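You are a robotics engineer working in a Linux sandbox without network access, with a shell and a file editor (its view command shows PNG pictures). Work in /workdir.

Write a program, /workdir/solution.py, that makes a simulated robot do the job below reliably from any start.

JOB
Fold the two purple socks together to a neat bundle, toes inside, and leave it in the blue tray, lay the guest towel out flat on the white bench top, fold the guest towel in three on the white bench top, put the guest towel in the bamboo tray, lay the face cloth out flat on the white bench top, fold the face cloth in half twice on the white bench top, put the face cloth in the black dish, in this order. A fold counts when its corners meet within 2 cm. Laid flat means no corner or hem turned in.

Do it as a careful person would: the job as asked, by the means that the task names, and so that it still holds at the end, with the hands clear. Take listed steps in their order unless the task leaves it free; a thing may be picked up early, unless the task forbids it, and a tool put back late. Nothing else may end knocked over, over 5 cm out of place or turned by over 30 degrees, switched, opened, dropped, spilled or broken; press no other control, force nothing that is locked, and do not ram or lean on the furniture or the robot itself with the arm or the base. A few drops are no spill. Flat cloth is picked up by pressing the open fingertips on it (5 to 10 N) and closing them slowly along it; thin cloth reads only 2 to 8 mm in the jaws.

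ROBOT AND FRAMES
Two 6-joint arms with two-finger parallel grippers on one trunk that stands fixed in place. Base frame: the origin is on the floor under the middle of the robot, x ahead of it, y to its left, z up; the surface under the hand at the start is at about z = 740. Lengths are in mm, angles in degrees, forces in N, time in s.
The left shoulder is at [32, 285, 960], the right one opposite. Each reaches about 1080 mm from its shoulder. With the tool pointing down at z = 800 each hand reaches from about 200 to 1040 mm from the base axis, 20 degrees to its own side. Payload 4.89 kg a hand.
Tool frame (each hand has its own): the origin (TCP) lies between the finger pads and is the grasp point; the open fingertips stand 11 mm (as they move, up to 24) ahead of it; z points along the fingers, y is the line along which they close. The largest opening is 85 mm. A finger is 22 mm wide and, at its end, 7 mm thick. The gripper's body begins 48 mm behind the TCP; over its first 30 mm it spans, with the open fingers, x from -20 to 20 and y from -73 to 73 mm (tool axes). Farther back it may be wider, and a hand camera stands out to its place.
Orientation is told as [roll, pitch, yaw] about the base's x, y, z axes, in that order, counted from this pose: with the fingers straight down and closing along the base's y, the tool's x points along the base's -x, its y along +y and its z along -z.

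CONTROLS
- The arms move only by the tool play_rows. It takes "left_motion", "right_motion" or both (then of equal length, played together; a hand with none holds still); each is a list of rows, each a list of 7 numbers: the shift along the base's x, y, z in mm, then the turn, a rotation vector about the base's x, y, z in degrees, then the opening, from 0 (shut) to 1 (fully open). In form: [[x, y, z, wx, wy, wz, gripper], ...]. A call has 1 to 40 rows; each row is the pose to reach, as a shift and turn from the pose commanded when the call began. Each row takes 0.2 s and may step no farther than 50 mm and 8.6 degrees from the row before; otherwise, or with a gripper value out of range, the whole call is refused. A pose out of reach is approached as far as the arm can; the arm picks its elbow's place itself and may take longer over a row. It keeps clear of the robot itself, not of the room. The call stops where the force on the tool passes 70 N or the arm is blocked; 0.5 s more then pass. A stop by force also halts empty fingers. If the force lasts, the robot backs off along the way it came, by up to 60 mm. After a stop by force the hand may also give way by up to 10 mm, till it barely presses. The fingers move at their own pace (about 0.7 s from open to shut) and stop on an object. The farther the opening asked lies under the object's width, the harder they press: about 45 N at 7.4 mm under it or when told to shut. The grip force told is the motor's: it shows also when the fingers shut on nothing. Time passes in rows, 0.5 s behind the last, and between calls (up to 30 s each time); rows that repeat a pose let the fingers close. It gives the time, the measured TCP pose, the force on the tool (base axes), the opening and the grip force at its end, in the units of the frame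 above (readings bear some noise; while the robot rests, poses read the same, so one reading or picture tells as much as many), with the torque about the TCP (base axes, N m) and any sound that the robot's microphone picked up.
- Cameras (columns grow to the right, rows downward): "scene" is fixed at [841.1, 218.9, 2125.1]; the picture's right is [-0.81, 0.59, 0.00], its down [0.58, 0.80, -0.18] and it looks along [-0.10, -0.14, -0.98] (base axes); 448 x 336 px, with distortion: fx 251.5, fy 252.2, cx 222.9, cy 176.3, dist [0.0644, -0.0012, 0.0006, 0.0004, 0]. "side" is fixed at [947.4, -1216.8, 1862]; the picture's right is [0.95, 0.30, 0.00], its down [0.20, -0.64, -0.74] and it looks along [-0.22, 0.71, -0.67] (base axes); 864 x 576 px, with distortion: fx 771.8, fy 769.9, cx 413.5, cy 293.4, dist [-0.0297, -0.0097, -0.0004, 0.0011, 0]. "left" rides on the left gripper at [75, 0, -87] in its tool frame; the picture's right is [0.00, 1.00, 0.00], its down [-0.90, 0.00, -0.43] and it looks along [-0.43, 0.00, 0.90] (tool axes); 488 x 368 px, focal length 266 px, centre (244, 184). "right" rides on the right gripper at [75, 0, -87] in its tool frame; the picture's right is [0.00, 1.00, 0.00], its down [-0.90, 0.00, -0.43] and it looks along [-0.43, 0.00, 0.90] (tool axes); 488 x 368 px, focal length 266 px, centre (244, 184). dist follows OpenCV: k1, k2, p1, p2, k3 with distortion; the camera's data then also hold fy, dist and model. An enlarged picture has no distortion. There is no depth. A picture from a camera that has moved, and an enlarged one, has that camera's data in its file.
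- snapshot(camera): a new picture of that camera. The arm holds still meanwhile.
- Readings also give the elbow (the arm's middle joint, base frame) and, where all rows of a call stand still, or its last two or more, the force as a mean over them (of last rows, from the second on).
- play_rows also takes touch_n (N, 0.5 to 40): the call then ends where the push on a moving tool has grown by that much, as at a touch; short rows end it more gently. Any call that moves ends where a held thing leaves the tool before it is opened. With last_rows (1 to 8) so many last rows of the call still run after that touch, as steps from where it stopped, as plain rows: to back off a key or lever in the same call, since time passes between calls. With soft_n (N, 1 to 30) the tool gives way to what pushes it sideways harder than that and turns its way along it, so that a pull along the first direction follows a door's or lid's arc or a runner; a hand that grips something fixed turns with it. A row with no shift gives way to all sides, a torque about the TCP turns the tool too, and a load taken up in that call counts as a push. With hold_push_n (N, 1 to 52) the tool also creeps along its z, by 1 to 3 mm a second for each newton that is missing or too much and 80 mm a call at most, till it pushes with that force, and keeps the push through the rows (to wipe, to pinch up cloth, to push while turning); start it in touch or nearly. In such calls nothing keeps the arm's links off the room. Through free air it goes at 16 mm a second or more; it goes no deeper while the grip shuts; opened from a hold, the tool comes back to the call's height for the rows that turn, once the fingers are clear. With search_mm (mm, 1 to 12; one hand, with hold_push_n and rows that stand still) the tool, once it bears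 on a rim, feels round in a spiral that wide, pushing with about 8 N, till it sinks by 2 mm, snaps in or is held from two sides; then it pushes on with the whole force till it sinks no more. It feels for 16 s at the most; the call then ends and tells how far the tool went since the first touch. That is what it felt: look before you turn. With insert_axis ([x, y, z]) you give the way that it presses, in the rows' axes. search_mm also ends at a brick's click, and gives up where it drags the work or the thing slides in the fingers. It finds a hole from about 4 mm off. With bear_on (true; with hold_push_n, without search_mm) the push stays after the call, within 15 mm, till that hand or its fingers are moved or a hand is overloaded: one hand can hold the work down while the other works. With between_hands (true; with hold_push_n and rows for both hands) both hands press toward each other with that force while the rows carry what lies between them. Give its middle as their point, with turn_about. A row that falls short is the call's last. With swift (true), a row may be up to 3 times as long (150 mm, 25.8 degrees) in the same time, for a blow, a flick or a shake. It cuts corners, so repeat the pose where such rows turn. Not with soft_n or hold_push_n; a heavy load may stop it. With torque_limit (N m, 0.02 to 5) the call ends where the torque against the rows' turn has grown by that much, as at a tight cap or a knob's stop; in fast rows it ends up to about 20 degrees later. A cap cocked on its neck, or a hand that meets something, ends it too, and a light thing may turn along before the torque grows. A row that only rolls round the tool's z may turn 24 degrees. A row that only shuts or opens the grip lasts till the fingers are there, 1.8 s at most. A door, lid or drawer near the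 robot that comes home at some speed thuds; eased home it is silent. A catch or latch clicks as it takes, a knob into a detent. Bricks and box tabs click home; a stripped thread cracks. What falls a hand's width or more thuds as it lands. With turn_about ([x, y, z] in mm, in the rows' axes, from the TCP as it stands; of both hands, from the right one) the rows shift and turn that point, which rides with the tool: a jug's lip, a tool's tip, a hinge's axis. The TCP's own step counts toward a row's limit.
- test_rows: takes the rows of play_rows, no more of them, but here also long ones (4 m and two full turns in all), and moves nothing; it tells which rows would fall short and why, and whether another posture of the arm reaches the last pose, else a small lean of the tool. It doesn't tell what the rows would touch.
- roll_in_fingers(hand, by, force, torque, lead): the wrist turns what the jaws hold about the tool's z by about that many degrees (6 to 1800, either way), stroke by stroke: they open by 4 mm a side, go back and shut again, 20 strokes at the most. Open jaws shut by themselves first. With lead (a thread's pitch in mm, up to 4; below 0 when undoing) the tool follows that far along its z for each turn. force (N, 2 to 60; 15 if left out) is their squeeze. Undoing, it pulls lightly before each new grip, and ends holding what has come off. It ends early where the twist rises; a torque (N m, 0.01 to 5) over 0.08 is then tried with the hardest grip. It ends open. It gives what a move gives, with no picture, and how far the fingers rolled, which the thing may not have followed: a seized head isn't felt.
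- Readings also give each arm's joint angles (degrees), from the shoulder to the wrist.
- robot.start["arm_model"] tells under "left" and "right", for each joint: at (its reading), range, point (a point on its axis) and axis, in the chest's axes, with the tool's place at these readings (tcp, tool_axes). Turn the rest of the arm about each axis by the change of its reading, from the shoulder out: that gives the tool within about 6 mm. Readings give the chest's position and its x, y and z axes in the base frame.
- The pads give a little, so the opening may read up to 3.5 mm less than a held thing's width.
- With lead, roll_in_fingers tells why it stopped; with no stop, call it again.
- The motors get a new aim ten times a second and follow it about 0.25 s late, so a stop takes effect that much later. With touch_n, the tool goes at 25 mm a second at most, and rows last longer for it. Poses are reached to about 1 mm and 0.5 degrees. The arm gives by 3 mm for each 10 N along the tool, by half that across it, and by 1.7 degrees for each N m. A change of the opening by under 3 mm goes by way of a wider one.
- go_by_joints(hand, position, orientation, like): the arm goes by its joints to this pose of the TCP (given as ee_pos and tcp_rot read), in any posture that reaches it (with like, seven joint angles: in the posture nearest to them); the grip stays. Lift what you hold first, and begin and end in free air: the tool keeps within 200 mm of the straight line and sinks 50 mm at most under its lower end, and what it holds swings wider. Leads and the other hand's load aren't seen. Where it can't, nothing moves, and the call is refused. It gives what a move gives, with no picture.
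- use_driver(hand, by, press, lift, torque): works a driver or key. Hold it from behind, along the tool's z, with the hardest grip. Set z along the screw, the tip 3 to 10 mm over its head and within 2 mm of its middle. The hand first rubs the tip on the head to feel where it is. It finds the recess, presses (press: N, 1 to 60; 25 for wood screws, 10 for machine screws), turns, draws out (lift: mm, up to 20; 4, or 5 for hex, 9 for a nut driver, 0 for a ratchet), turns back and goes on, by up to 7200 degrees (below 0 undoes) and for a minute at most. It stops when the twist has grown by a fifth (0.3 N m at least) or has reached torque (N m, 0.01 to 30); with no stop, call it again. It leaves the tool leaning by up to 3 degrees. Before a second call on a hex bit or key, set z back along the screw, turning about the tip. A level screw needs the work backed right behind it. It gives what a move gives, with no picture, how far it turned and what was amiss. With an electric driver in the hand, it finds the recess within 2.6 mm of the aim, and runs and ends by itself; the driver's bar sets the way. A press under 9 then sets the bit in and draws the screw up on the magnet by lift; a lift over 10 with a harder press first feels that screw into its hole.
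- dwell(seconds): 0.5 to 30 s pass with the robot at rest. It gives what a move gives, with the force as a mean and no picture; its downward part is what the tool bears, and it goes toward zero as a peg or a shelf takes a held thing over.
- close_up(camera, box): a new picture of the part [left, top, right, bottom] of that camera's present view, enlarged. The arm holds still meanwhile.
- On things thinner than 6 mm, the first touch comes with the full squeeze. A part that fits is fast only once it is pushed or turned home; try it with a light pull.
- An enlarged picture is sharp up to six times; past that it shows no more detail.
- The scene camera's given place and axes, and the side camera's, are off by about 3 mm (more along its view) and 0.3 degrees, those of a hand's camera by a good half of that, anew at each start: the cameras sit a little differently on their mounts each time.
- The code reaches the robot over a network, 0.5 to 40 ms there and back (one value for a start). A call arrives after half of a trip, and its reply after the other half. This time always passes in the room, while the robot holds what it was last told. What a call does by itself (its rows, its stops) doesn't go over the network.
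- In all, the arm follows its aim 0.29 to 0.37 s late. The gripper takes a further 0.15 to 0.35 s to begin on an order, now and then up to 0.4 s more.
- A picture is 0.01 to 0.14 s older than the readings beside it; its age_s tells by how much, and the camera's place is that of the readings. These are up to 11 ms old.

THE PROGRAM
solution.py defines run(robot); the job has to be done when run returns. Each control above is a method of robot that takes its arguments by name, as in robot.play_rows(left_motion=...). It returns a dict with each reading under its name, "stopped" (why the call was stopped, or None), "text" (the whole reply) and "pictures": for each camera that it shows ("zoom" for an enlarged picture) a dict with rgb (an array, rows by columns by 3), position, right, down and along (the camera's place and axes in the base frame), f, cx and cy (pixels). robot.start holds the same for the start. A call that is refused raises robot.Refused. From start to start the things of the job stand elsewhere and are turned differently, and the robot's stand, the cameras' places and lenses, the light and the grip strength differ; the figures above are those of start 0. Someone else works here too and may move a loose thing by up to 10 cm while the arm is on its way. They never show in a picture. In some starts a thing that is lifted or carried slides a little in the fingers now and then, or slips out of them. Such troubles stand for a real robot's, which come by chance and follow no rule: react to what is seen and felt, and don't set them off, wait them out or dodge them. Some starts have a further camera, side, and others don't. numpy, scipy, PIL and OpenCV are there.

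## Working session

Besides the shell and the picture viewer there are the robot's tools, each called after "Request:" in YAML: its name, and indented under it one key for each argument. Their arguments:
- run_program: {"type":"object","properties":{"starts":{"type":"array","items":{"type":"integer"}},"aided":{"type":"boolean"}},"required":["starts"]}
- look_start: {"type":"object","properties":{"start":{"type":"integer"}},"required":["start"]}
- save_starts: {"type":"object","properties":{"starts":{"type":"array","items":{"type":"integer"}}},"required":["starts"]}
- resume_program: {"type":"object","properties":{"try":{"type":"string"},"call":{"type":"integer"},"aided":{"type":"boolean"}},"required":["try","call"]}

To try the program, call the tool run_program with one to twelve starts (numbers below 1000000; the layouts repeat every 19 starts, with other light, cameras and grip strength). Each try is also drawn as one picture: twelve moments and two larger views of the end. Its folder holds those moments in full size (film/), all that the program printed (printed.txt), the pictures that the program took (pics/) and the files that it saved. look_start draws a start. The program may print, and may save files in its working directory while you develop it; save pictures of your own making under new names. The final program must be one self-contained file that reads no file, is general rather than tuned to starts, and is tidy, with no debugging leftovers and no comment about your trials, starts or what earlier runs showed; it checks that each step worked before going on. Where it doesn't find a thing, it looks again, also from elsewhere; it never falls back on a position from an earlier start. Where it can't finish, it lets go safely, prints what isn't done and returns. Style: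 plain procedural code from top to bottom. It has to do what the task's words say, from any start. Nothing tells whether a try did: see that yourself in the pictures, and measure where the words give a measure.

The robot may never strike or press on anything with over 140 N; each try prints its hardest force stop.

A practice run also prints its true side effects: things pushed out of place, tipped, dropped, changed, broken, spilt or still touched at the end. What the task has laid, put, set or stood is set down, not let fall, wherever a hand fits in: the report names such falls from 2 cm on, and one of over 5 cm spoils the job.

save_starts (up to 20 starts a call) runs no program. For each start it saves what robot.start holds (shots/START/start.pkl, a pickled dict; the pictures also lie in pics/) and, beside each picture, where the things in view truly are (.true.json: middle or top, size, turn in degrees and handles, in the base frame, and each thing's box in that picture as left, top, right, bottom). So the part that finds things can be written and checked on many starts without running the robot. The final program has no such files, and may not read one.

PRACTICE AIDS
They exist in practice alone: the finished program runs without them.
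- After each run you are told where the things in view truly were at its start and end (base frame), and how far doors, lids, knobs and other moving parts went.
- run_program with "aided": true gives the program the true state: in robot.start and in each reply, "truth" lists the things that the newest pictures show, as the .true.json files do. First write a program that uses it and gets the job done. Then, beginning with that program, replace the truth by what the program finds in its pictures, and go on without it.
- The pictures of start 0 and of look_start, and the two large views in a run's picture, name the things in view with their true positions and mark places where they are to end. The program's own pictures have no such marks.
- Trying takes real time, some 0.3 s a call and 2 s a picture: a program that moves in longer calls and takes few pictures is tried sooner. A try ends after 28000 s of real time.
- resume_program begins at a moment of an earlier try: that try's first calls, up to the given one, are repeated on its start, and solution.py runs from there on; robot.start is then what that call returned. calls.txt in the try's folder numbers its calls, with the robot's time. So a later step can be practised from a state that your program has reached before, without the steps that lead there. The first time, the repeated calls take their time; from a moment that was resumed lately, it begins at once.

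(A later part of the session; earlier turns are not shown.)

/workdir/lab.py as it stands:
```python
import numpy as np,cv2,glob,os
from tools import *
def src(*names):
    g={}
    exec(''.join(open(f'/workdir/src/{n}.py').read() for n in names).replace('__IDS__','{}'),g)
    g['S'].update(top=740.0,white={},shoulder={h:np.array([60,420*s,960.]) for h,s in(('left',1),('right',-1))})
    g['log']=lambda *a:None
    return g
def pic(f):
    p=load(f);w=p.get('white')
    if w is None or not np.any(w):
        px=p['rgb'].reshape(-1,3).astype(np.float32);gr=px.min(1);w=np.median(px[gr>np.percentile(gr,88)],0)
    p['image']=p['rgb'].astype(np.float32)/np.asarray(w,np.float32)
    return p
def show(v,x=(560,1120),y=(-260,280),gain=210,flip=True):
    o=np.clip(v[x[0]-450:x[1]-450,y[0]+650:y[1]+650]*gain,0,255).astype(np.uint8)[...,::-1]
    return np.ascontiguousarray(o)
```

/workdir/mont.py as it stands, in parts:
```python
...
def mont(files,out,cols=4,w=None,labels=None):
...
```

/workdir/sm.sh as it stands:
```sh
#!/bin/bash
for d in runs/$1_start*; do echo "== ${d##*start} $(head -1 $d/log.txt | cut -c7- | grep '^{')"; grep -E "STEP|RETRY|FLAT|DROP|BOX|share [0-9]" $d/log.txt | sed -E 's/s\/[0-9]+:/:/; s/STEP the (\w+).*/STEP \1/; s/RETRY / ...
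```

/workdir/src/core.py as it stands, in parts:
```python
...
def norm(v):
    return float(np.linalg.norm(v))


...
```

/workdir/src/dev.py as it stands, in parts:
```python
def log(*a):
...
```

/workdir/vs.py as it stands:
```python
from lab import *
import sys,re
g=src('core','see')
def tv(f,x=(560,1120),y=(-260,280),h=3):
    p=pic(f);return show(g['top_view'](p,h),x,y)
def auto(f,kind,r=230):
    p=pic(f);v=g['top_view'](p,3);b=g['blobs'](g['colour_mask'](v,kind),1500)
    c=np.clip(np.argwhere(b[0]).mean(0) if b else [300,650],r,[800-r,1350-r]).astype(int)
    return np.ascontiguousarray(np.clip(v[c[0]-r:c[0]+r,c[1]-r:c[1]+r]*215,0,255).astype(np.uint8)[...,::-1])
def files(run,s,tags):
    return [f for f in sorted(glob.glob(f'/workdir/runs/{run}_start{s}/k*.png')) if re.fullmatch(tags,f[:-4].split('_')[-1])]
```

```bash
cd /workdir && ls runs | grep ^015 | tr '\n' ' '; ./sm.sh 015; for s in 212 213 214 215 216; do echo == $s; grep -B9 -A3 "in tray" runs/015_start$s/log.txt | grep -E "PINCH|touch|in tray|share|BOX" | sed -n '4,20p' | cut -c1-220; done
```

```text
015_start212 015_start213 015_start214 015_start215 015_start216 015_start217 015_start218 015_start219 015_start220 015_start221 015_start222 015_start223 == 212 {lax: 1, most: 15, fail: }
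sh100|107: STEP socks|296: the next corner does not show|464: FLAT|fold1[280,273],[284,278]T|fold2[140,134],[280,290]T|tray[140,134],[282,282]T|sh100 100|547: STEP guest|636: SLIP|727: the next corner does not show|800: the next corner does not show|829: the fingers did not get the cloth|854: the fingers did not get the cloth|882: the fingers did not get the cloth|944: the cloth slipped|1072: FLAT|fold1[136,135],[274,273]T|fold2[138,138],[141,137]T|tray[147,137],[140,136]T|sh100 99|1143: STEP face|

== 213 {lax: 1, most: 15, fail: }
sh100|120: STEP socks|288: FLAT|fold1[282,279],[287,278]T|fold2[140,137],[282,288]T|tray[139,140],[280,279]T|sh100 100|370: STEP guest|461: SLIP|494: the cloth slipped|631: FLAT|fold1[135,135],[273,273]T|fold2[137,135],[135,133]T|tray[140,134],[140,131]T|sh100 100|701: STEP face|

== 214 {lax: 1, most: 15, fail: cloth tray}
sh100|104: STEP socks|244: FLAT|fold1[272,273],[283,276]T|fold2[139,134],[279,287]T|tray[139,120],[282,276]F|sh100 100|326: STEP guest|546: SLIP|648: FLAT|fold1[134,134],[271,271]T|fold2[138,134],[137,134]T|tray[145,136],[139,137]T|708: TEST|847: FLAT|fold1[134,133],[271,271]T|fold2[137,135],[136,132]T|tray[142,136],[144,135]T|sh100 100|918: STEP face|

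== 215 {lax: 1, most: 15, fail: cloth tray}
sh100|102: STEP socks|304: no corner came to hand|445: FLAT|fold1[278,280],[288,278]T|fold2[138,142],[282,290]T|tray[137,121],[273,277]F|sh100 100|528: STEP guest|649: FLAT|fold1[137,134],[274,277]T|fold2[139,140],[145,139]T|tray[145,142],[148,142]T|708: TEST|835: FLAT|fold1[137,135],[276,275]T|fold2[138,138],[136,139]T|tray[144,138],[137,135]T|sh100 100|904: STEP face|

== 216 {lax: 1, most: 15, fail: towel tray}
sh100|89: STEP socks|273: the next corner does not show|432: FLAT|fold1[275,284],[286,277]T|fold2[138,141],[282,291]T|tray[137,142],[282,284]T|507: TEST|764: FLAT|fold1[279,282],[284,276]T|fold2[145,141],[282,288]T|tray[145,140],[280,279]T|sh100 99|849: STEP guest|1039: FLAT|fold1[134,136],[273,272]T|fold2[137,136],[138,135]T|tray[140,136],[143,138]T|sh100 100|1107: STEP face|

== 217 {lax: 1, most: 15, fail: }
sh100|110: STEP socks|208: the next corner does not show|438: FLAT|fold1[280,274],[286,276]T|fold2[142,142],[283,288]T|tray[140,136],[284,282]T|sh100 99|518: STEP guest|671: the fingers did not get the cloth|846: the next corner does not show|923: FLAT|fold1[136,136],[282,276]T|fold2[138,135],[140,139]T|tray[142,137],[148,141]T|sh100 100|998: STEP face|

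== 218 {lax: 1, most: 15, fail: cloth tray}
sh100|87: STEP socks|193: the next corner does not show|317: FLAT|fold1[277,280],[285,277]T|fold2[147,140],[281,286]T|tray[146,137],[284,283]T|sh100 99|398: STEP guest|466: the fingers did not get the cloth|492: the fingers did not get the cloth|511: SLIP|635: FLAT|fold1[133,132],[272,274]T|fold2[136,135],[142,137]T|tray[137,137],[144,136]T|695: TEST|850: the cloth is not on the bench|969: FLAT|fold1[135,136],[274,274]T|fold2[139,134],[138,136]T|tray[143,136],[146,137]T|sh100 100|1038: STEP face|

== 219 {lax: 1, most: 15, fail: towel fold2}
sh100|106: STEP socks|368: FLAT|fold1[278,279],[285,276]T|fold2[137,138],[282,287]T|406: TEST|443: the fingers did not get the cloth|740: the next corner does not show|942: the next corner does not show|1111: the next corner does not show|1121: STEP guest|

== 220 {lax: 1, most: 15, fail: cloth tray}
sh100|93: STEP socks|310: FLAT|fold1[275,283],[284,275]T|fold2[136,139],[280,288]T|tray[136,139],[282,282]T|sh100 99|396: STEP guest|527: FLAT|fold1[135,134],[270,273]T|fold2[138,137],[138,134]T|tray[145,140],[141,136]T|591: TEST|680: FLAT|fold1[136,136],[277,273]T|fold2[137,136],[137,136]T|tray[142,136],[143,136]T|sh100 100|749: STEP face|

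== 221 {lax: 1, most: 15, fail: towel fold2}
sh100|89: STEP socks|228: FLAT|fold1[274,275],[287,277]T|fold2[135,137],[284,293]T|267: TEST|466: no corner came to hand|665: no corner came to hand|851: FLAT|fold1[277,278],[286,279]T|fold2[142,142],[281,291]T|tray[142,139],[284,285]T|sh100 100|935: STEP guest|1045: FLAT|fold1[134,135],[276,273]T|fold2[138,136],[137,135]T|tray[139,138],[142,136]T|sh100 100|1113: STEP face|

== 222 {lax: 1, most: 15, fail: }
sh100|86: STEP socks|297: FLAT|fold1[270,278],[285,278]T|fold2[138,143],[279,291]T|tray[136,141],[284,280]T|sh100 100|382: STEP guest|582: FLAT|fold1[137,135],[276,275]T|fold2[138,136],[137,138]T|tray[143,140],[143,139]T|sh100 100|649: STEP face|

== 223 {lax: 1, most: 15, fail: towel fold2}
sh100|88: STEP socks|389: FLAT|fold1[284,270],[288,276]T|fold2[141,137],[284,292]T|426: TEST|512: the fingers did not get the cloth|684: FLAT|fold1[281,282],[285,277]T|fold2[141,141],[284,287]T|tray[139,141],[282,283]T|sh100 99|769: STEP guest|890: FLAT|fold1[136,134],[272,277]T|fold2[137,136],[143,136]T|tray[143,141],[146,136]T|sh100 100|962: STEP face|

== 212
84s/608: black dish {middle: [710.0, 315.0], turn: 0.0, mirror: 1, share: 1.0}
92s/644: touch left [866.7, 42.9, 749.1] 3.1 felt 10.0 lean [0.1, 0.1]
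96s/717: PINCH left f 5.6 w 14.4 30.3
103s/849: in tray [701.3, 506.4, 758.4] [-0.1, -0.2, 0.2]
107s/883: share 100.0
503s/2693: BOX fold2 [[[648.4, 144.8], [675.6, -143.0]], [[787.8, 158.0], [815.0, -129.8]]] [[140.4, 134.9], [280.7, 290.6]] 95.0 True
512s/2706: blue tray {middle: [701.0, 515.0], turn: 1.8, mirror: 1, share: 1.0}
512s/2707: bamboo tray {middle: [936.0, 425.0], turn: 3.2, mirror: 1, share: 1.0}
512s/2707: black dish {middle: [711.0, 316.0], turn: 0.8, mirror: 1, share: 1.0}
518s/2719: touch left [720.4, 131.7, 744.4] 1.5 felt 4.8 lean [0.6, -6.6]
519s/2727: touch right [745.6, -118.9, 743.5] 2.1 felt 4.1 lean [-0.7, 7.1]
522s/2755: PINCH left f 7.9 w 12.0 29.7
522s/2755: PINCH right f 7.7 w 8.0 29.8
533s/2835: in tray [929.5, 543.6, 764.2] [0.0, 0.2, 0.4]
539s/2850: BOX tray [[[853.9, 584.2], [866.6, 302.5]], [[993.1, 590.4], [1005.7, 308.7]]] [[140.2, 134.4], [282.4, 282.5]] 96.4 True
539s/2850: share 100.0 100.0 [[-75.8, 18.3], [63.4, 24.6]] {middle: [936.0, 425.0], turn: 3.2, mirror: 1, share: 1.0}
1101s/4378: PINCH left f 10.3 w 8.3 23.0
== 213
98s/611: black dish {middle: [709.0, 315.0], turn: 0.8, mirror: 1, share: 1.0}
106s/636: touch left [919.7, 77.0, 753.5] 3.8 felt 14.6 lean [1.3, -4.7]
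110s/700: PINCH left f 6.5 w 10.0 31.2
117s/802: in tray [699.6, 508.2, 760.5] [-0.1, 0.5, 1.2]
120s/831: share 100.0
327s/1693: BOX fold2 [[[677.8, 167.4], [656.3, -119.3]], [[818.7, 156.8], [797.2, -129.9]]] [[140.4, 137.8], [282.9, 288.0]] 96.5 True
337s/1704: blue tray {middle: [700.0, 516.0], turn: 4.8, mirror: 1, share: 1.0}
337s/1705: bamboo tray {middle: [937.0, 403.0], turn: 1.5, mirror: 1, share: 1.0}
337s/1705: black dish {middle: [709.0, 315.0], turn: 0.8, mirror: 1, share: 1.0}
342s/1713: touch left [747.5, 142.5, 744.2] 2.6 felt 5.0 lean [-0.6, -6.7]
343s/1721: touch right [728.2, -104.2, 743.7] 2.7 felt 4.5 lean [0.3, 6.9]
346s/1740: PINCH left f 7.8 w 11.7 31.5
346s/1740: PINCH right f 6.9 w 9.0 32.0
356s/1810: in tray [933.5, 522.2, 765.0] [-0.4, -0.6, -0.2]
362s/1826: BOX tray [[[860.6, 554.8], [886.9, 277.2]], [[1000.4, 568.1], [1026.7, 290.4]]] [[139.4, 140.6], [280.1, 279.6]] 97.7 True
362s/1826: share 100.0 100.0 [[-63.3, 13.0], [76.6, 26.3]] {middle: [937.0, 403.0], turn: 1.5, mirror: 1, share: 1.0}
657s/2790: PINCH left f 8.9 w 7.4 24.5
== 214
83s/530: black dish {middle: [711.0, 315.0], turn: 1.5, mirror: 1, share: 1.0}
91s/556: touch left [732.4, 45.7, 750.7] 2.1 felt 11.3 lean [0.2, 0.1]
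94s/620: PINCH left f 9.6 w 10.7 25.2
101s/718: in tray [720.1, 512.6, 757.7] [0.3, 0.5, 1.9]
104s/740: share 100.0
282s/1474: BOX fold2 [[[682.5, 152.8], [616.2, -128.1]], [[817.1, 121.1], [750.9, -159.8]]] [[139.2, 134.2], [279.7, 287.9]] 93.3 True
293s/1488: blue tray {middle: [719.0, 521.0], turn: 1.0, mirror: 1, share: 1.0}
293s/1489: bamboo tray {middle: [929.0, 407.0], turn: -2.5, mirror: 1, share: 0.9}
293s/1489: black dish {middle: [710.0, 315.0], turn: 1.5, mirror: 1, share: 1.0}
298s/1506: touch left [745.7, 115.5, 743.5] 2.2 felt 4.2 lean [-1.4, -6.9]
300s/1513: touch right [690.8, -121.3, 743.8] 1.7 felt 4.3 lean [1.3, 7.0]
302s/1528: PINCH left f 6.7 w 11.0 24.9
302s/1528: PINCH right f 8.9 w 12.0 24.6
313s/1586: in tray [932.8, 526.4, 764.5] [-0.1, -0.5, 1.1]
318s/1598: BOX tray [[[857.8, 555.5], [847.8, 271.3]], [[996.5, 550.7], [986.6, 266.4]]] [[139.5, 120.3], [282.3, 276.5]] 92.0 False
318s/1598: share 100.0 100.0 [[-76.2, 6.4], [62.5, 1.6]] {middle: [929.0, 407.0], turn: -2.5, mirror: 1, share: 0.9}
673s/2855: PINCH left f 7.0 w 9.6 24.0
== 215
80s/559: black dish {middle: [713.0, 315.0], turn: 0.0, mirror: 1, share: 1.0}
88s/593: touch left [873.9, 32.4, 749.2] 2.8 felt 10.1 lean [0.3, -0.0]
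92s/654: PINCH left f 8.4 w 14.7 43.9
99s/783: in tray [707.3, 513.3, 759.0] [0.4, 0.0, 0.2]
102s/812: share 100.0
485s/2430: BOX fold2 [[[664.2, 152.8], [657.7, -137.0]], [[807.4, 149.6], [800.8, -140.2]]] [[138.3, 142.1], [282.3, 290.1]] 95.4 True
494s/2441: blue tray {middle: [707.0, 518.0], turn: 1.8, mirror: 1, share: 1.0}
494s/2441: bamboo tray {middle: [932.0, 420.0], turn: 4.0, mirror: 1, share: 1.0}
494s/2441: black dish {middle: [711.0, 312.0], turn: 0.0, mirror: 1, share: 1.0}
499s/2450: touch left [735.6, 131.1, 743.9] 2.8 felt 4.7 lean [0.1, -6.7]
500s/2456: touch right [732.0, -117.9, 744.2] 2.0 felt 4.8 lean [0.2, 6.5]
502s/2468: PINCH left f 10.2 w 8.5 35.0
502s/2468: PINCH right f 7.6 w 8.3 37.9
513s/2532: in tray [922.4, 538.0, 765.6] [-0.5, -1.0, 0.8]
519s/2544: BOX tray [[[846.0, 560.1], [887.3, 286.1]], [[981.4, 580.6], [1022.7, 306.5]]] [[137.6, 121.5], [273.1, 277.1]] 95.7 False
519s/2544: share 100.0 100.0 [[-65.4, 3.1], [70.0, 23.5]] {middle: [932.0, 420.0], turn: 4.0, mirror: 1, share: 1.0}
674s/3119: PINCH left f 6.0 w 6.2 33.2
== 216
69s/422: black dish {middle: [708.0, 315.0], turn: 0.8, mirror: 1, share: 1.0}
75s/445: touch left [854.4, 5.9, 749.7] 3.3 felt 10.7 lean [0.3, 0.0]
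78s/492: PINCH left f 7.7 w 8.8 28.2
85s/600: in tray [692.8, 510.3, 761.1] [0.0, 0.2, 1.4]
89s/632: share 100.0
472s/2346: BOX fold2 [[[669.3, 153.2], [663.9, -137.1]], [[811.7, 150.6], [806.3, -139.7]]] [[138.2, 141.2], [282.3, 291.2]] 95.8 True
482s/2359: blue tray {middle: [693.0, 519.0], turn: 4.8, mirror: 1, share: 1.0}
482s/2359: bamboo tray {middle: [945.0, 433.0], turn: -7.2, mirror: 1, share: 1.0}
482s/2359: black dish {middle: [707.0, 315.0], turn: 0.0, mirror: 1, share: 1.0}
487s/2372: touch left [740.0, 130.3, 743.8] 2.4 felt 4.5 lean [-0.1, -7.0]
488s/2380: touch right [731.2, -118.0, 744.1] 2.3 felt 4.8 lean [0.3, 6.7]
491s/2401: PINCH left f 8.5 w 8.6 21.5
491s/2401: PINCH right f 8.1 w 10.0 24.4
502s/2476: in tray [959.1, 553.5, 764.1] [-0.3, -0.6, 0.6]
507s/2486: BOX tray [[[898.6, 606.2], [840.4, 328.6]], [[1036.3, 577.3], [978.1, 299.7]]] [[137.0, 142.2], [282.9, 284.6]] 97.6 True
513s/2494: blue tray {middle: [693.0, 518.0], turn: 4.8, mirror: 1, share: 1.0}
805s/3567: BOX fold2 [[[663.0, 152.0], [663.0, -136.0]], [[808.0, 152.0], [808.0, -136.0]]] [[145.0, 141.0], [282.0, 288.0]] 96.6 True
```

```bash
cd /workdir && python m4.py 015 212 213 214 215 216 217 218 220 221 222 223 2>&1 | tail -3
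```

```text
(no output)
```

View /workdir/v/a.png

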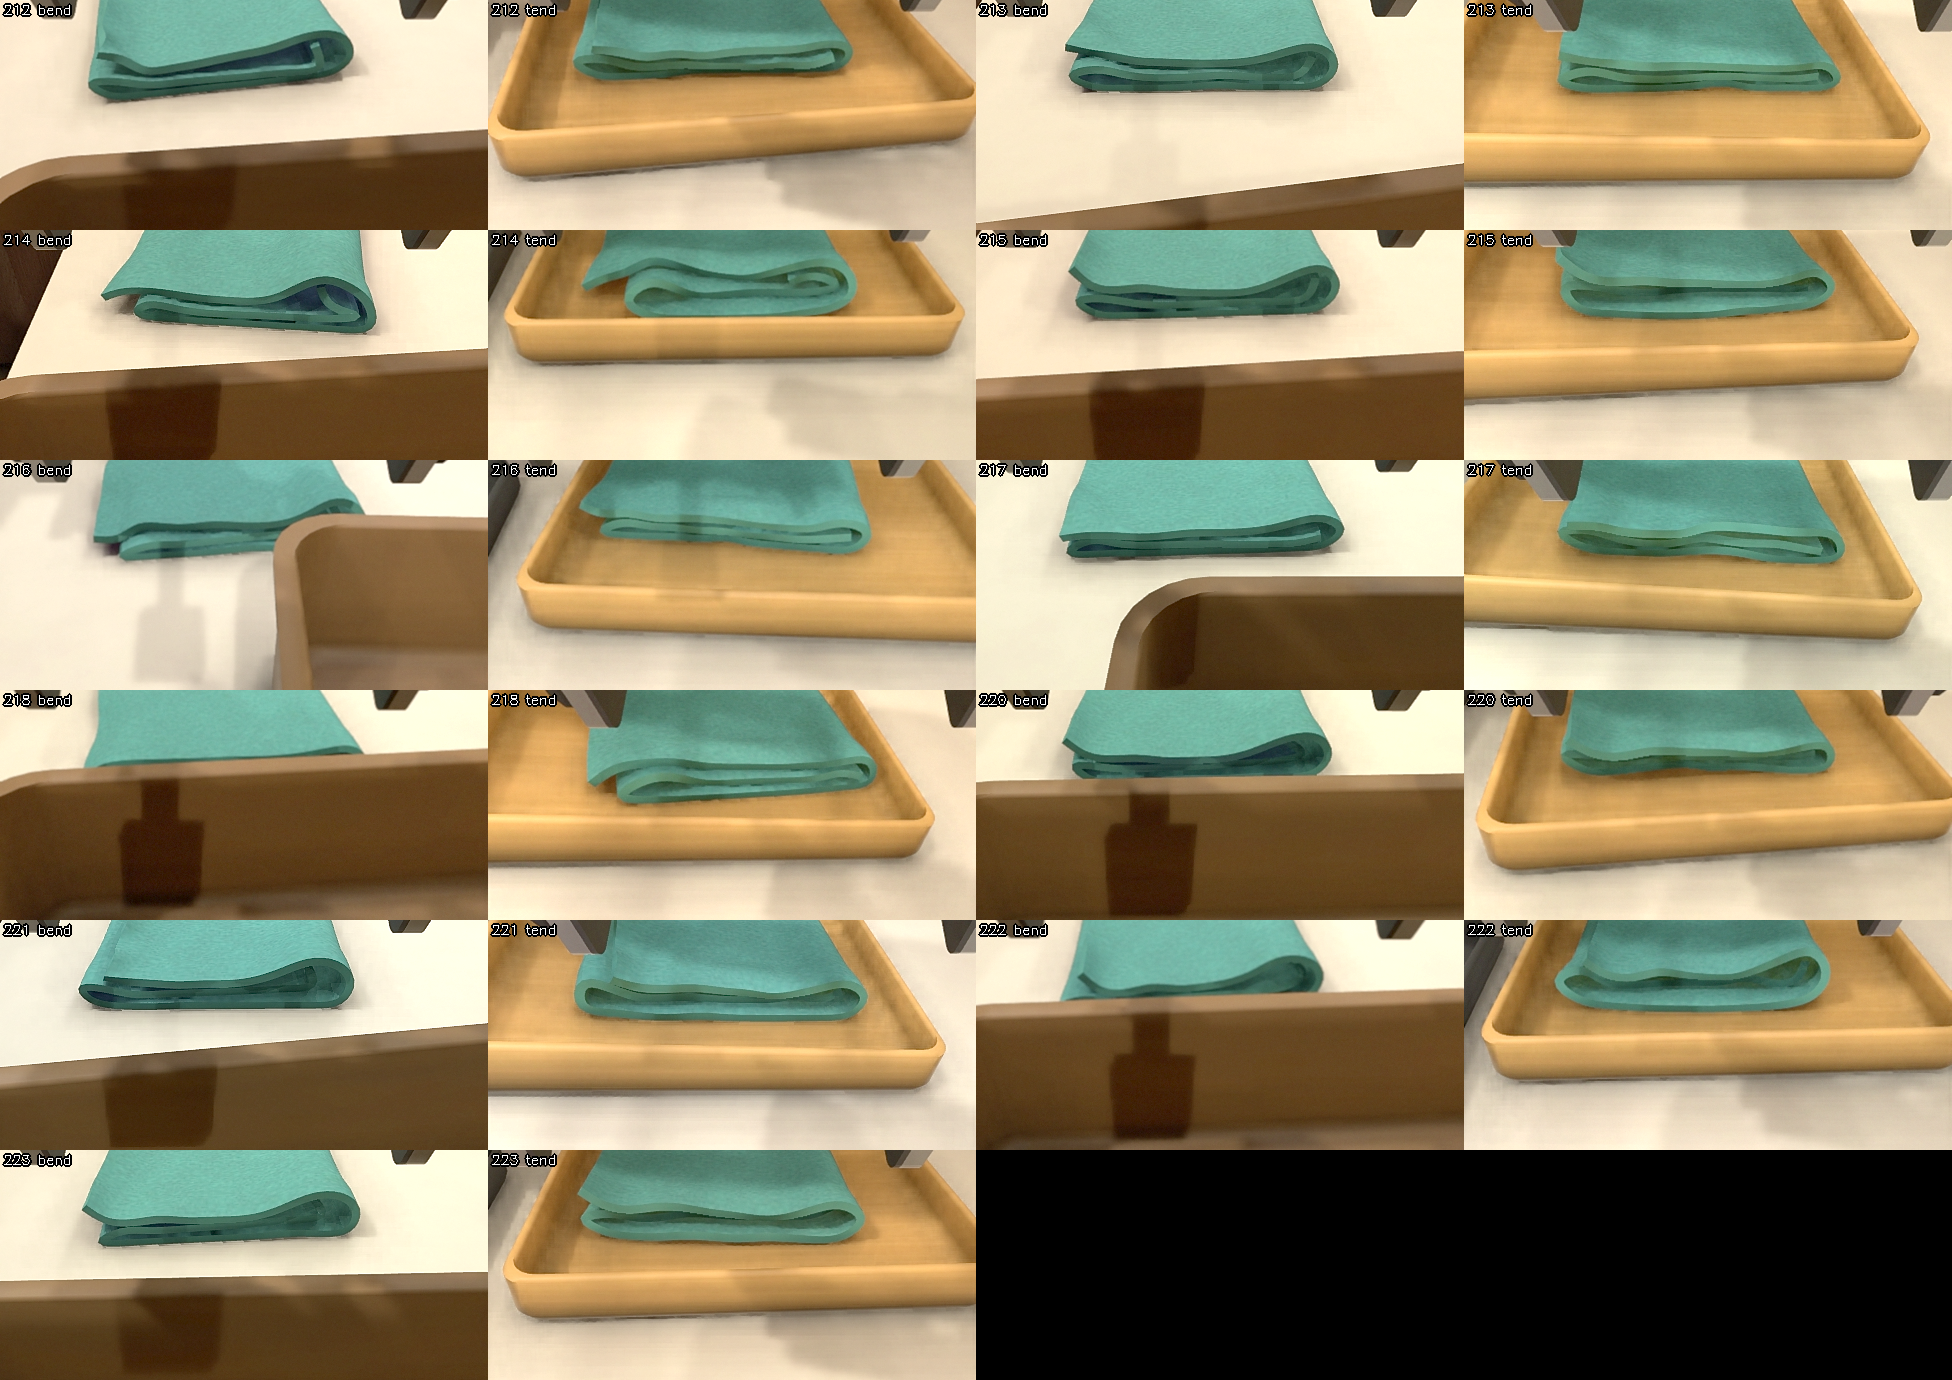

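```bash
cd /workdir && python - <<'E'
from vs import *; from mont import mont
ims=[];lab=[]
for s in ('214','215','213'):
    for tag in ('fold1','fold2','tray'):
        fs=files('015',s,tag)
        f=fs[0] if tag!='tray' else fs[1]
        m=cv2.imread(f).astype(float);m=np.clip((m/np.percentile(m,95))**0.8*255,0,255).astype(np.uint8)
        ims.append(np.ascontiguousarray(m));lab.append(f'{s} {tag}')
mont(ims,'v/a.png',3,600,lab)
E
```

```text
(no output)
```

View /workdir/v/a.png

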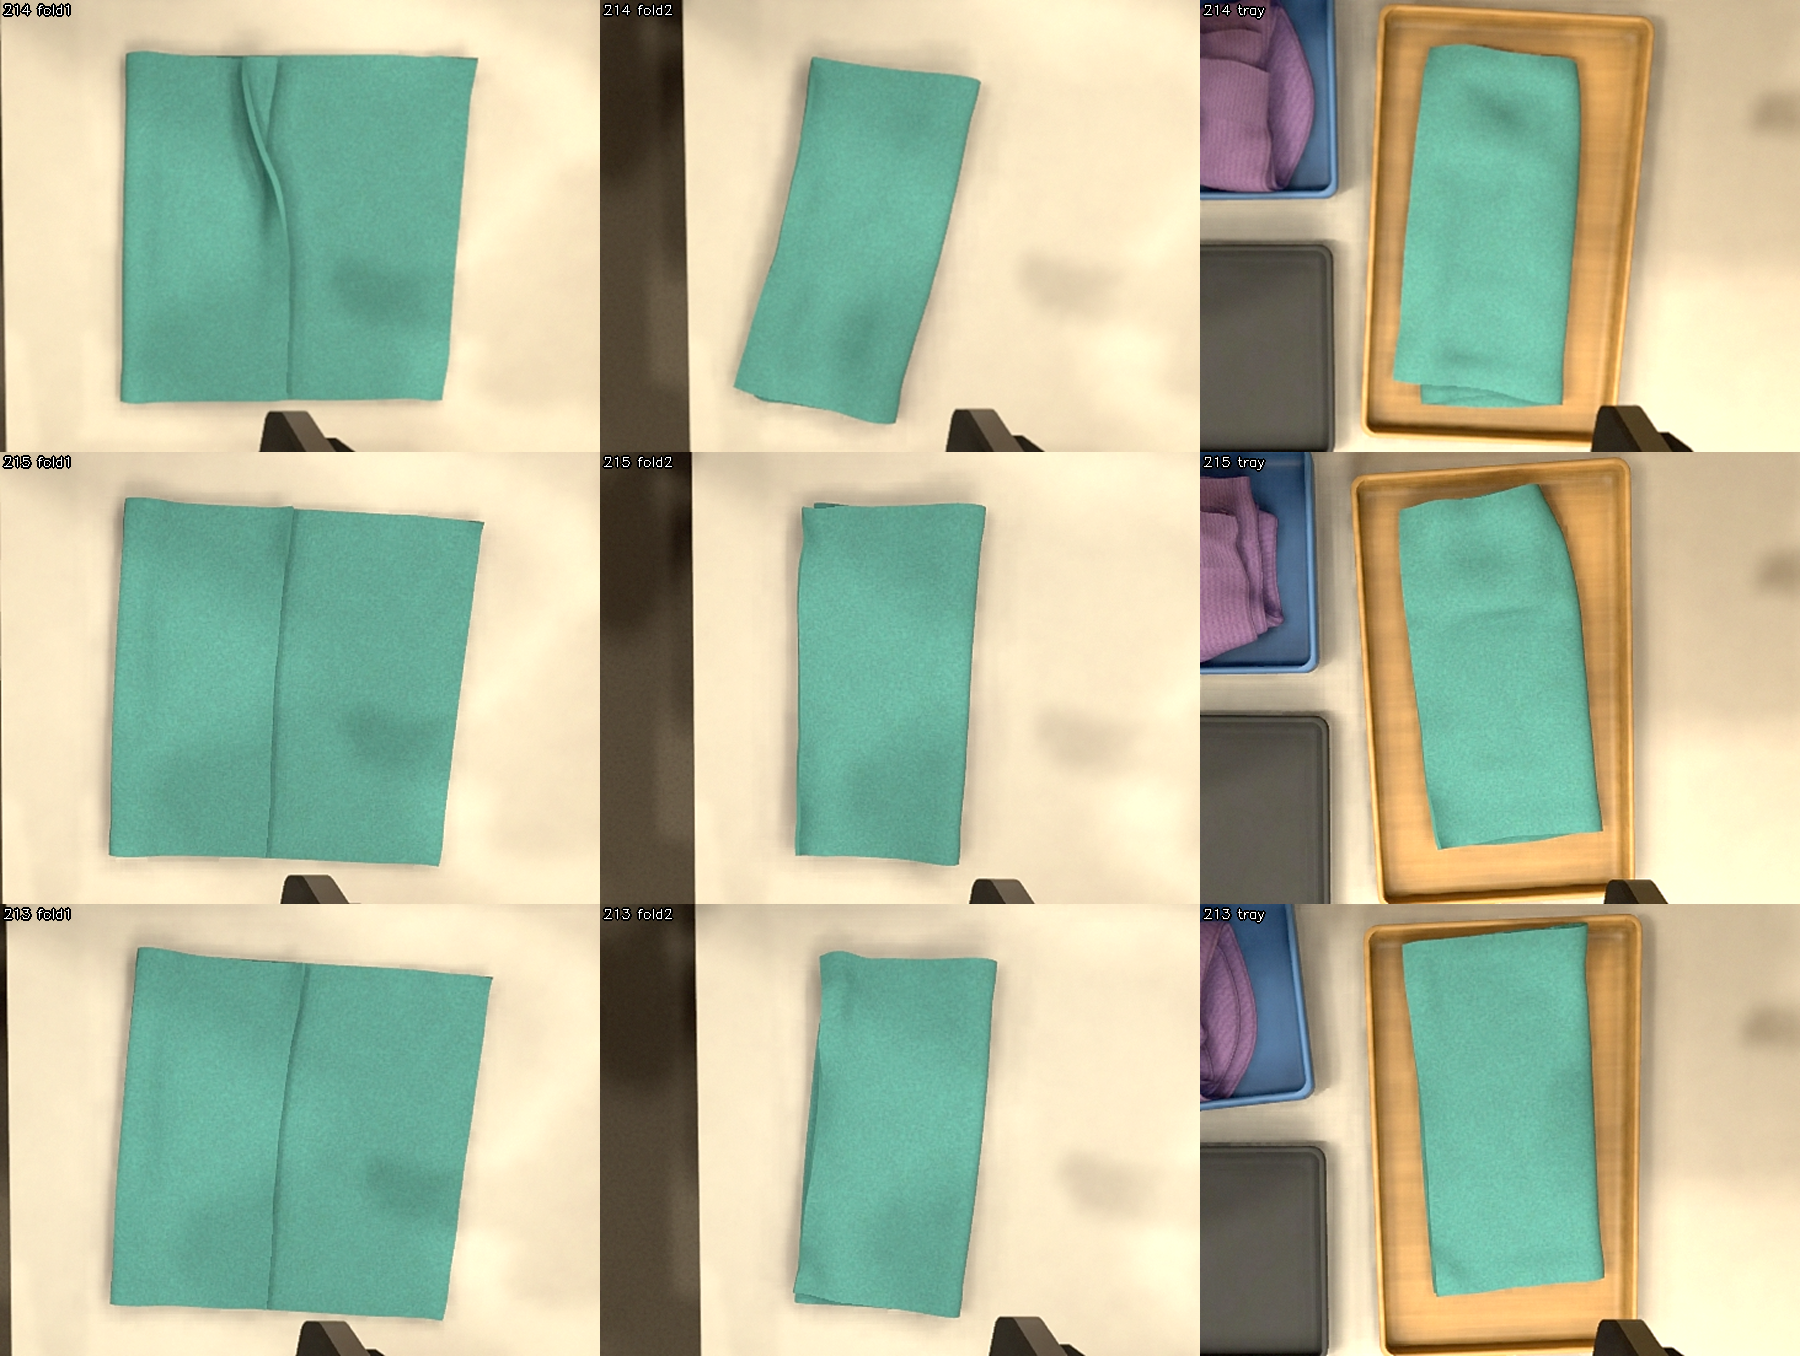

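```bash
cd /workdir && cat > an5.py <<'E'
from vs import *; from mont import mont
import sys
def lines(view, mask):
    grey = np.log(np.maximum(view[..., 1], 0.02))
    ridge = cv2.GaussianBlur(grey, (0, 0), 0.8) - cv2.GaussianBlur(grey, (0, 0), 2.0)
    return ridge
out=[]
for run in sys.argv[1:]:
  for d in sorted(glob.glob(f'runs/{run}_start*')):
    s=d.split('start')[1]
    for f in files(run,s,'fold1|fold2|tray'):
        tag=f[:-4].split('_')[-1];h={'fold1':6,'fold2':11,'tray':17}[tag]
        v=g['top_view'](pic(f),h)
        c=[(b[0].sum(),k,b[0]) for k in ('towel','cloth') for b in [g['blobs'](g['colour_mask'](v,k),12000)] if b]
        if not c: continue
        p=pic(f)
        ctr=p['position']+p['along']*(745-p['position'][2])/p['along'][2]
        _,kind,m=min(c,key=lambda t:np.linalg.norm(g['points_of'](t[2]).mean(0)-ctr[:2]))
        if np.linalg.norm(g['points_of'](m).mean(0)-ctr[:2])>90: continue
        r=lines(v,m);depth=cv2.distanceTransform(m.astype(np.uint8),cv2.DIST_L2,5)
        inner=depth>18
        if kind=='towel' and tag=='fold1':
            box=g['box_of'](m);al=g['unit'](box[1,0]-box[0,0]);P=g['points_of'](inner);t=(P-box[0,0])@al
            i2=np.zeros_like(inner);i2[g['cells'](P[np.abs(t-139)>18])]=1;inner=i2
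        val=np.sort(np.abs(r[inner]))[::-1]
        out.append((val[40],val[10],np.std(r[inner]),run,s,kind,tag,f,v,m,r,inner))
        a=np.argwhere(m).mean(0).astype(int);R=160
        cr=lambda x:np.pad(x,((R,R),(R,R))+((0,0),)*(x.ndim-2))[a[0]:a[0]+2*R,a[1]:a[1]+2*R]
        out[-1]=out[-1][:8]+(cr(v).copy(),cr(inner).copy(),cr(r).copy())
out.sort(key=lambda t:-t[0])
print(len(out))
for o in out[:30]: print('%.3f %.3f %.4f'%o[:3],*o[3:7])
print(np.percentile([o[0] for o in out],[10,50,80,90]))
ims=[];lab=[]
for o in out[:24]:
    v=np.ascontiguousarray(np.clip(o[8]**0.8*255,0,255).astype(np.uint8)[...,::-1]);v[(np.abs(o[10])>0.03)&o[9]]=(0,0,255)
    ims.append(v);lab.append(f'{o[3]} {o[4]} {o[6]} {o[0]:.3f}')
mont(ims,'v/a.png',6,320,lab)
E
timeout 550 python an5.py 013 014 015
```

```text
51
0.094 0.129 0.0137 014 208 cloth tray
0.092 0.120 0.0173 015 223 cloth fold2
0.075 0.092 0.0151 015 223 cloth tray
0.052 0.117 0.0118 015 216 cloth tray
0.052 0.087 0.0116 015 213 cloth tray
0.046 0.095 0.0111 014 200 cloth tray
0.034 0.058 0.0104 014 201 cloth tray
0.032 0.046 0.0105 014 204 cloth tray
0.032 0.036 0.0100 015 217 cloth fold1
0.031 0.051 0.0105 015 221 cloth tray
0.031 0.053 0.0108 014 207 cloth fold2
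0.031 0.037 0.0105 014 205 cloth fold2
0.030 0.033 0.0102 015 222 cloth tray
0.030 0.036 0.0105 014 207 cloth tray
0.030 0.034 0.0107 015 215 cloth tray
0.030 0.039 0.0102 015 214 cloth tray
0.030 0.033 0.0106 015 215 cloth fold2
0.030 0.033 0.0104 015 217 cloth tray
0.030 0.034 0.0106 015 217 cloth fold2
0.030 0.035 0.0102 014 209 cloth tray
0.030 0.033 0.0106 014 204 cloth fold2
0.030 0.035 0.0103 014 209 cloth fold2
0.030 0.035 0.0104 014 208 cloth fold2
0.030 0.033 0.0101 015 213 cloth fold2
0.030 0.037 0.0099 015 220 cloth tray
0.029 0.033 0.0101 014 205 cloth tray
0.029 0.032 0.0103 015 215 cloth tray
0.029 0.032 0.0104 014 206 cloth tray
0.029 0.034 0.0099 015 212 cloth tray
0.029 0.032 0.0092 014 201 cloth fold1
[0.02733946 0.02928121 0.03136832 0.04636335]
```

View /workdir/v/a.png

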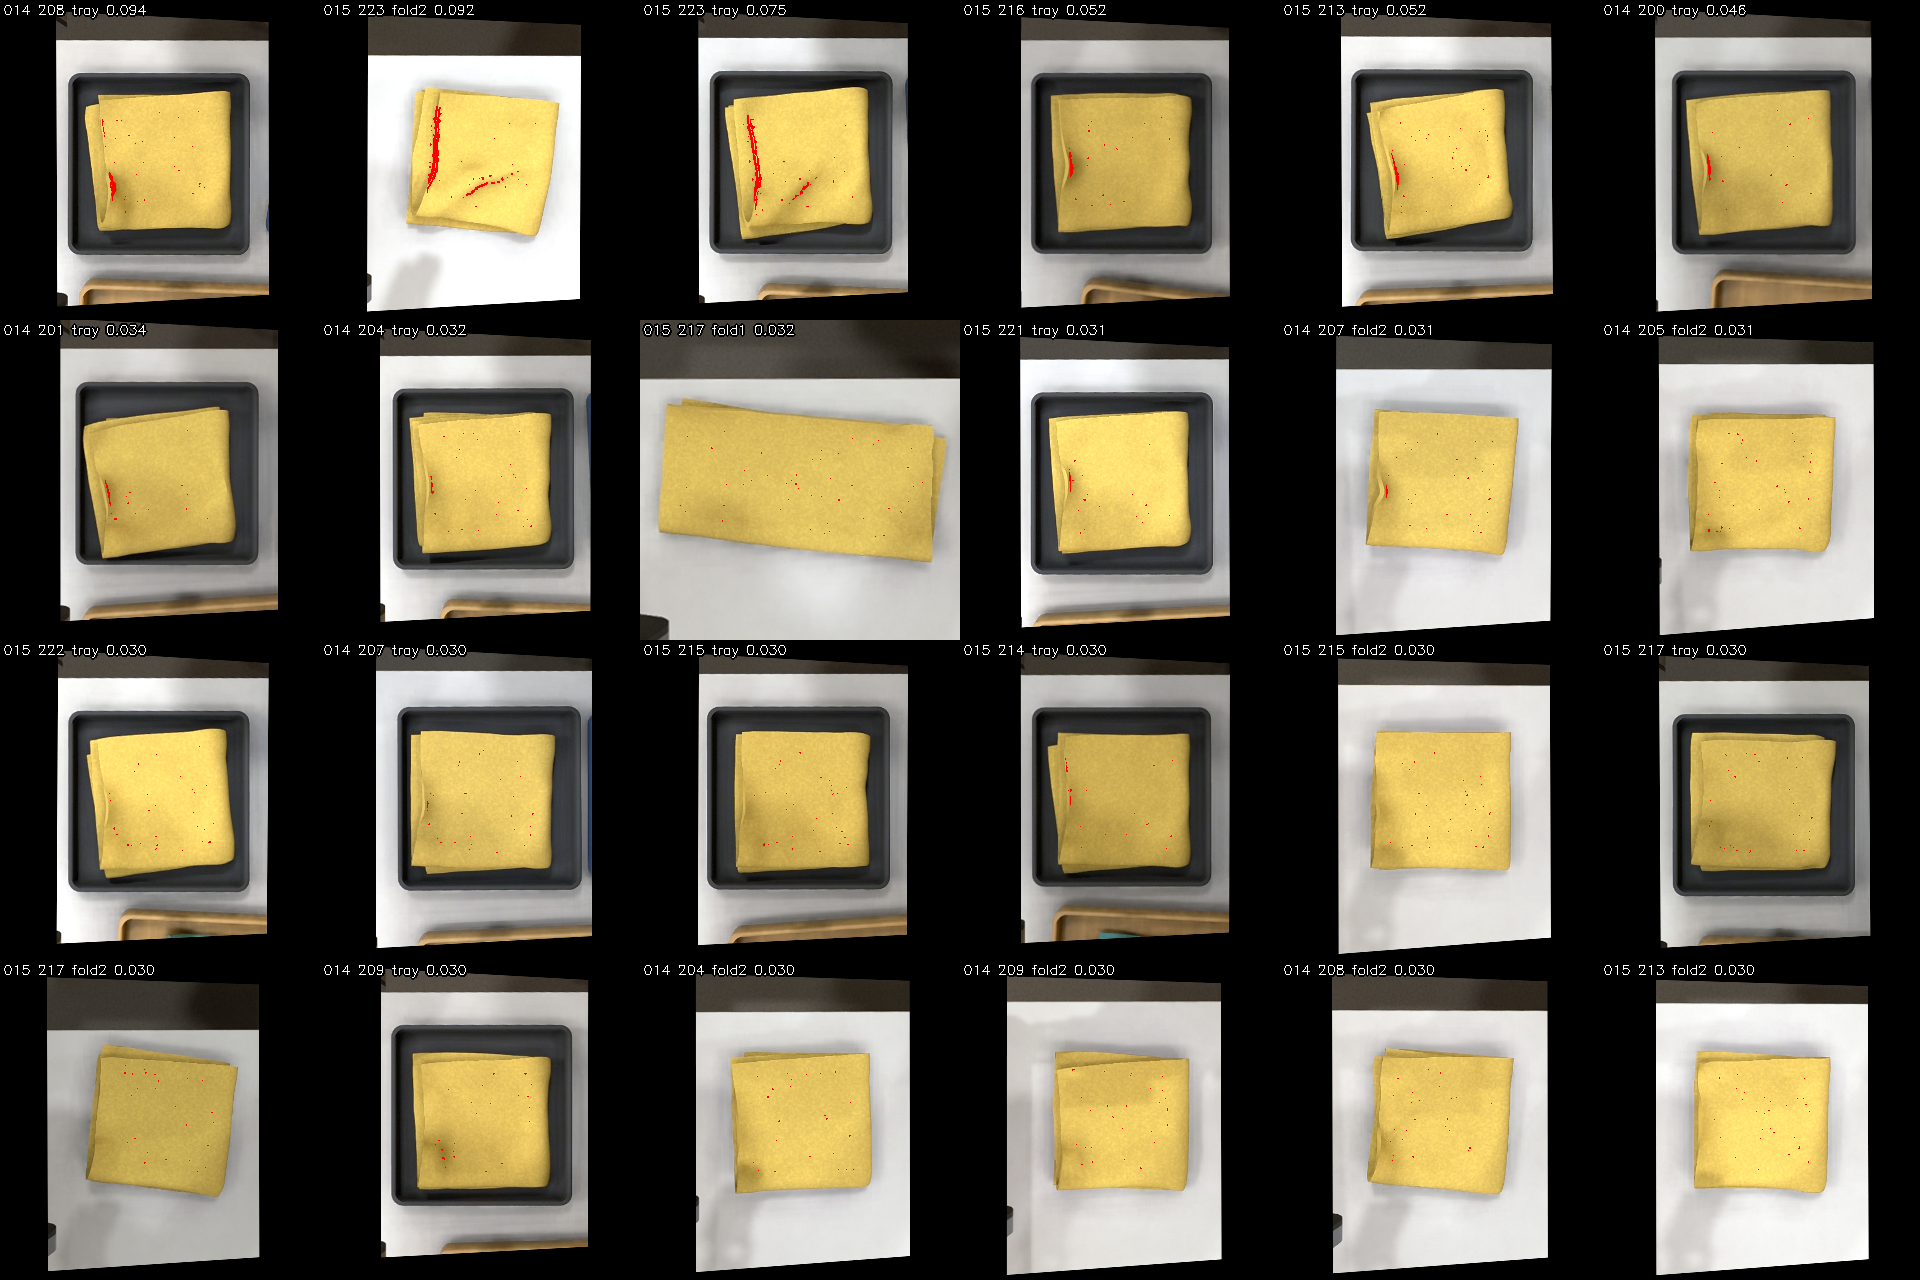

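```bash
cd /workdir && python - <<'E'
s=open('an5.py').read()
s=s.replace("ctr=p['position']+p['along']*(745-p['position'][2])/p['along'][2]","H,W=p['image'].shape[:2];ray=p['along']+p['right']*(W/2-p['cx'])/p['f']+p['down']*(H/2-p['cy'])/p['f'];ctr=p['position']+ray*(745-p['position'][2])/ray[2]")
s=s.replace("inner=depth>18","inner=depth>(18 if kind=='cloth' else 16)\n        if kind!=KIND: continue")
s=s.replace("for run in sys.argv[1:]:","KIND=sys.argv[1]\nfor run in sys.argv[2:]:")
open('an5.py','w').write(s)
E
timeout 550 python an5.py towel 013 014 015
```

```text
76
0.140 0.175 0.0185 014 211 towel fold2
0.132 0.156 0.0204 014 208 towel fold2
0.130 0.141 0.0152 015 214 towel fold1
0.122 0.154 0.0165 014 201 towel fold2
0.120 0.137 0.0175 014 206 towel fold2
0.113 0.230 0.0177 014 208 towel tray
0.111 0.127 0.0145 014 209 towel fold2
0.091 0.144 0.0136 014 205 towel fold2
0.079 0.086 0.0139 014 211 towel tray
0.076 0.086 0.0116 014 205 towel tray
0.071 0.078 0.0109 015 222 towel fold2
0.069 0.080 0.0115 015 221 towel fold2
0.066 0.077 0.0104 014 201 towel tray
0.064 0.083 0.0098 014 201 towel fold1
0.049 0.070 0.0100 014 205 towel fold1
0.046 0.062 0.0106 014 207 towel tray
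0.044 0.055 0.0092 014 200 towel fold2
0.042 0.052 0.0091 014 200 towel tray
0.042 0.059 0.0100 014 209 towel tray
0.038 0.050 0.0106 014 206 towel tray
0.035 0.049 0.0105 015 221 towel tray
0.034 0.040 0.0098 014 204 towel fold2
0.033 0.037 0.0102 015 221 towel fold1
0.033 0.036 0.0101 014 206 towel fold1
0.033 0.036 0.0101 015 221 towel fold1
0.033 0.036 0.0099 015 223 towel fold1
0.033 0.035 0.0101 014 208 towel fold1
0.032 0.035 0.0100 015 215 towel fold1
0.032 0.045 0.0086 015 214 towel tray
0.032 0.035 0.0099 015 223 towel fold1
[0.02640954 0.03102961 0.04632735 0.08535174]
```

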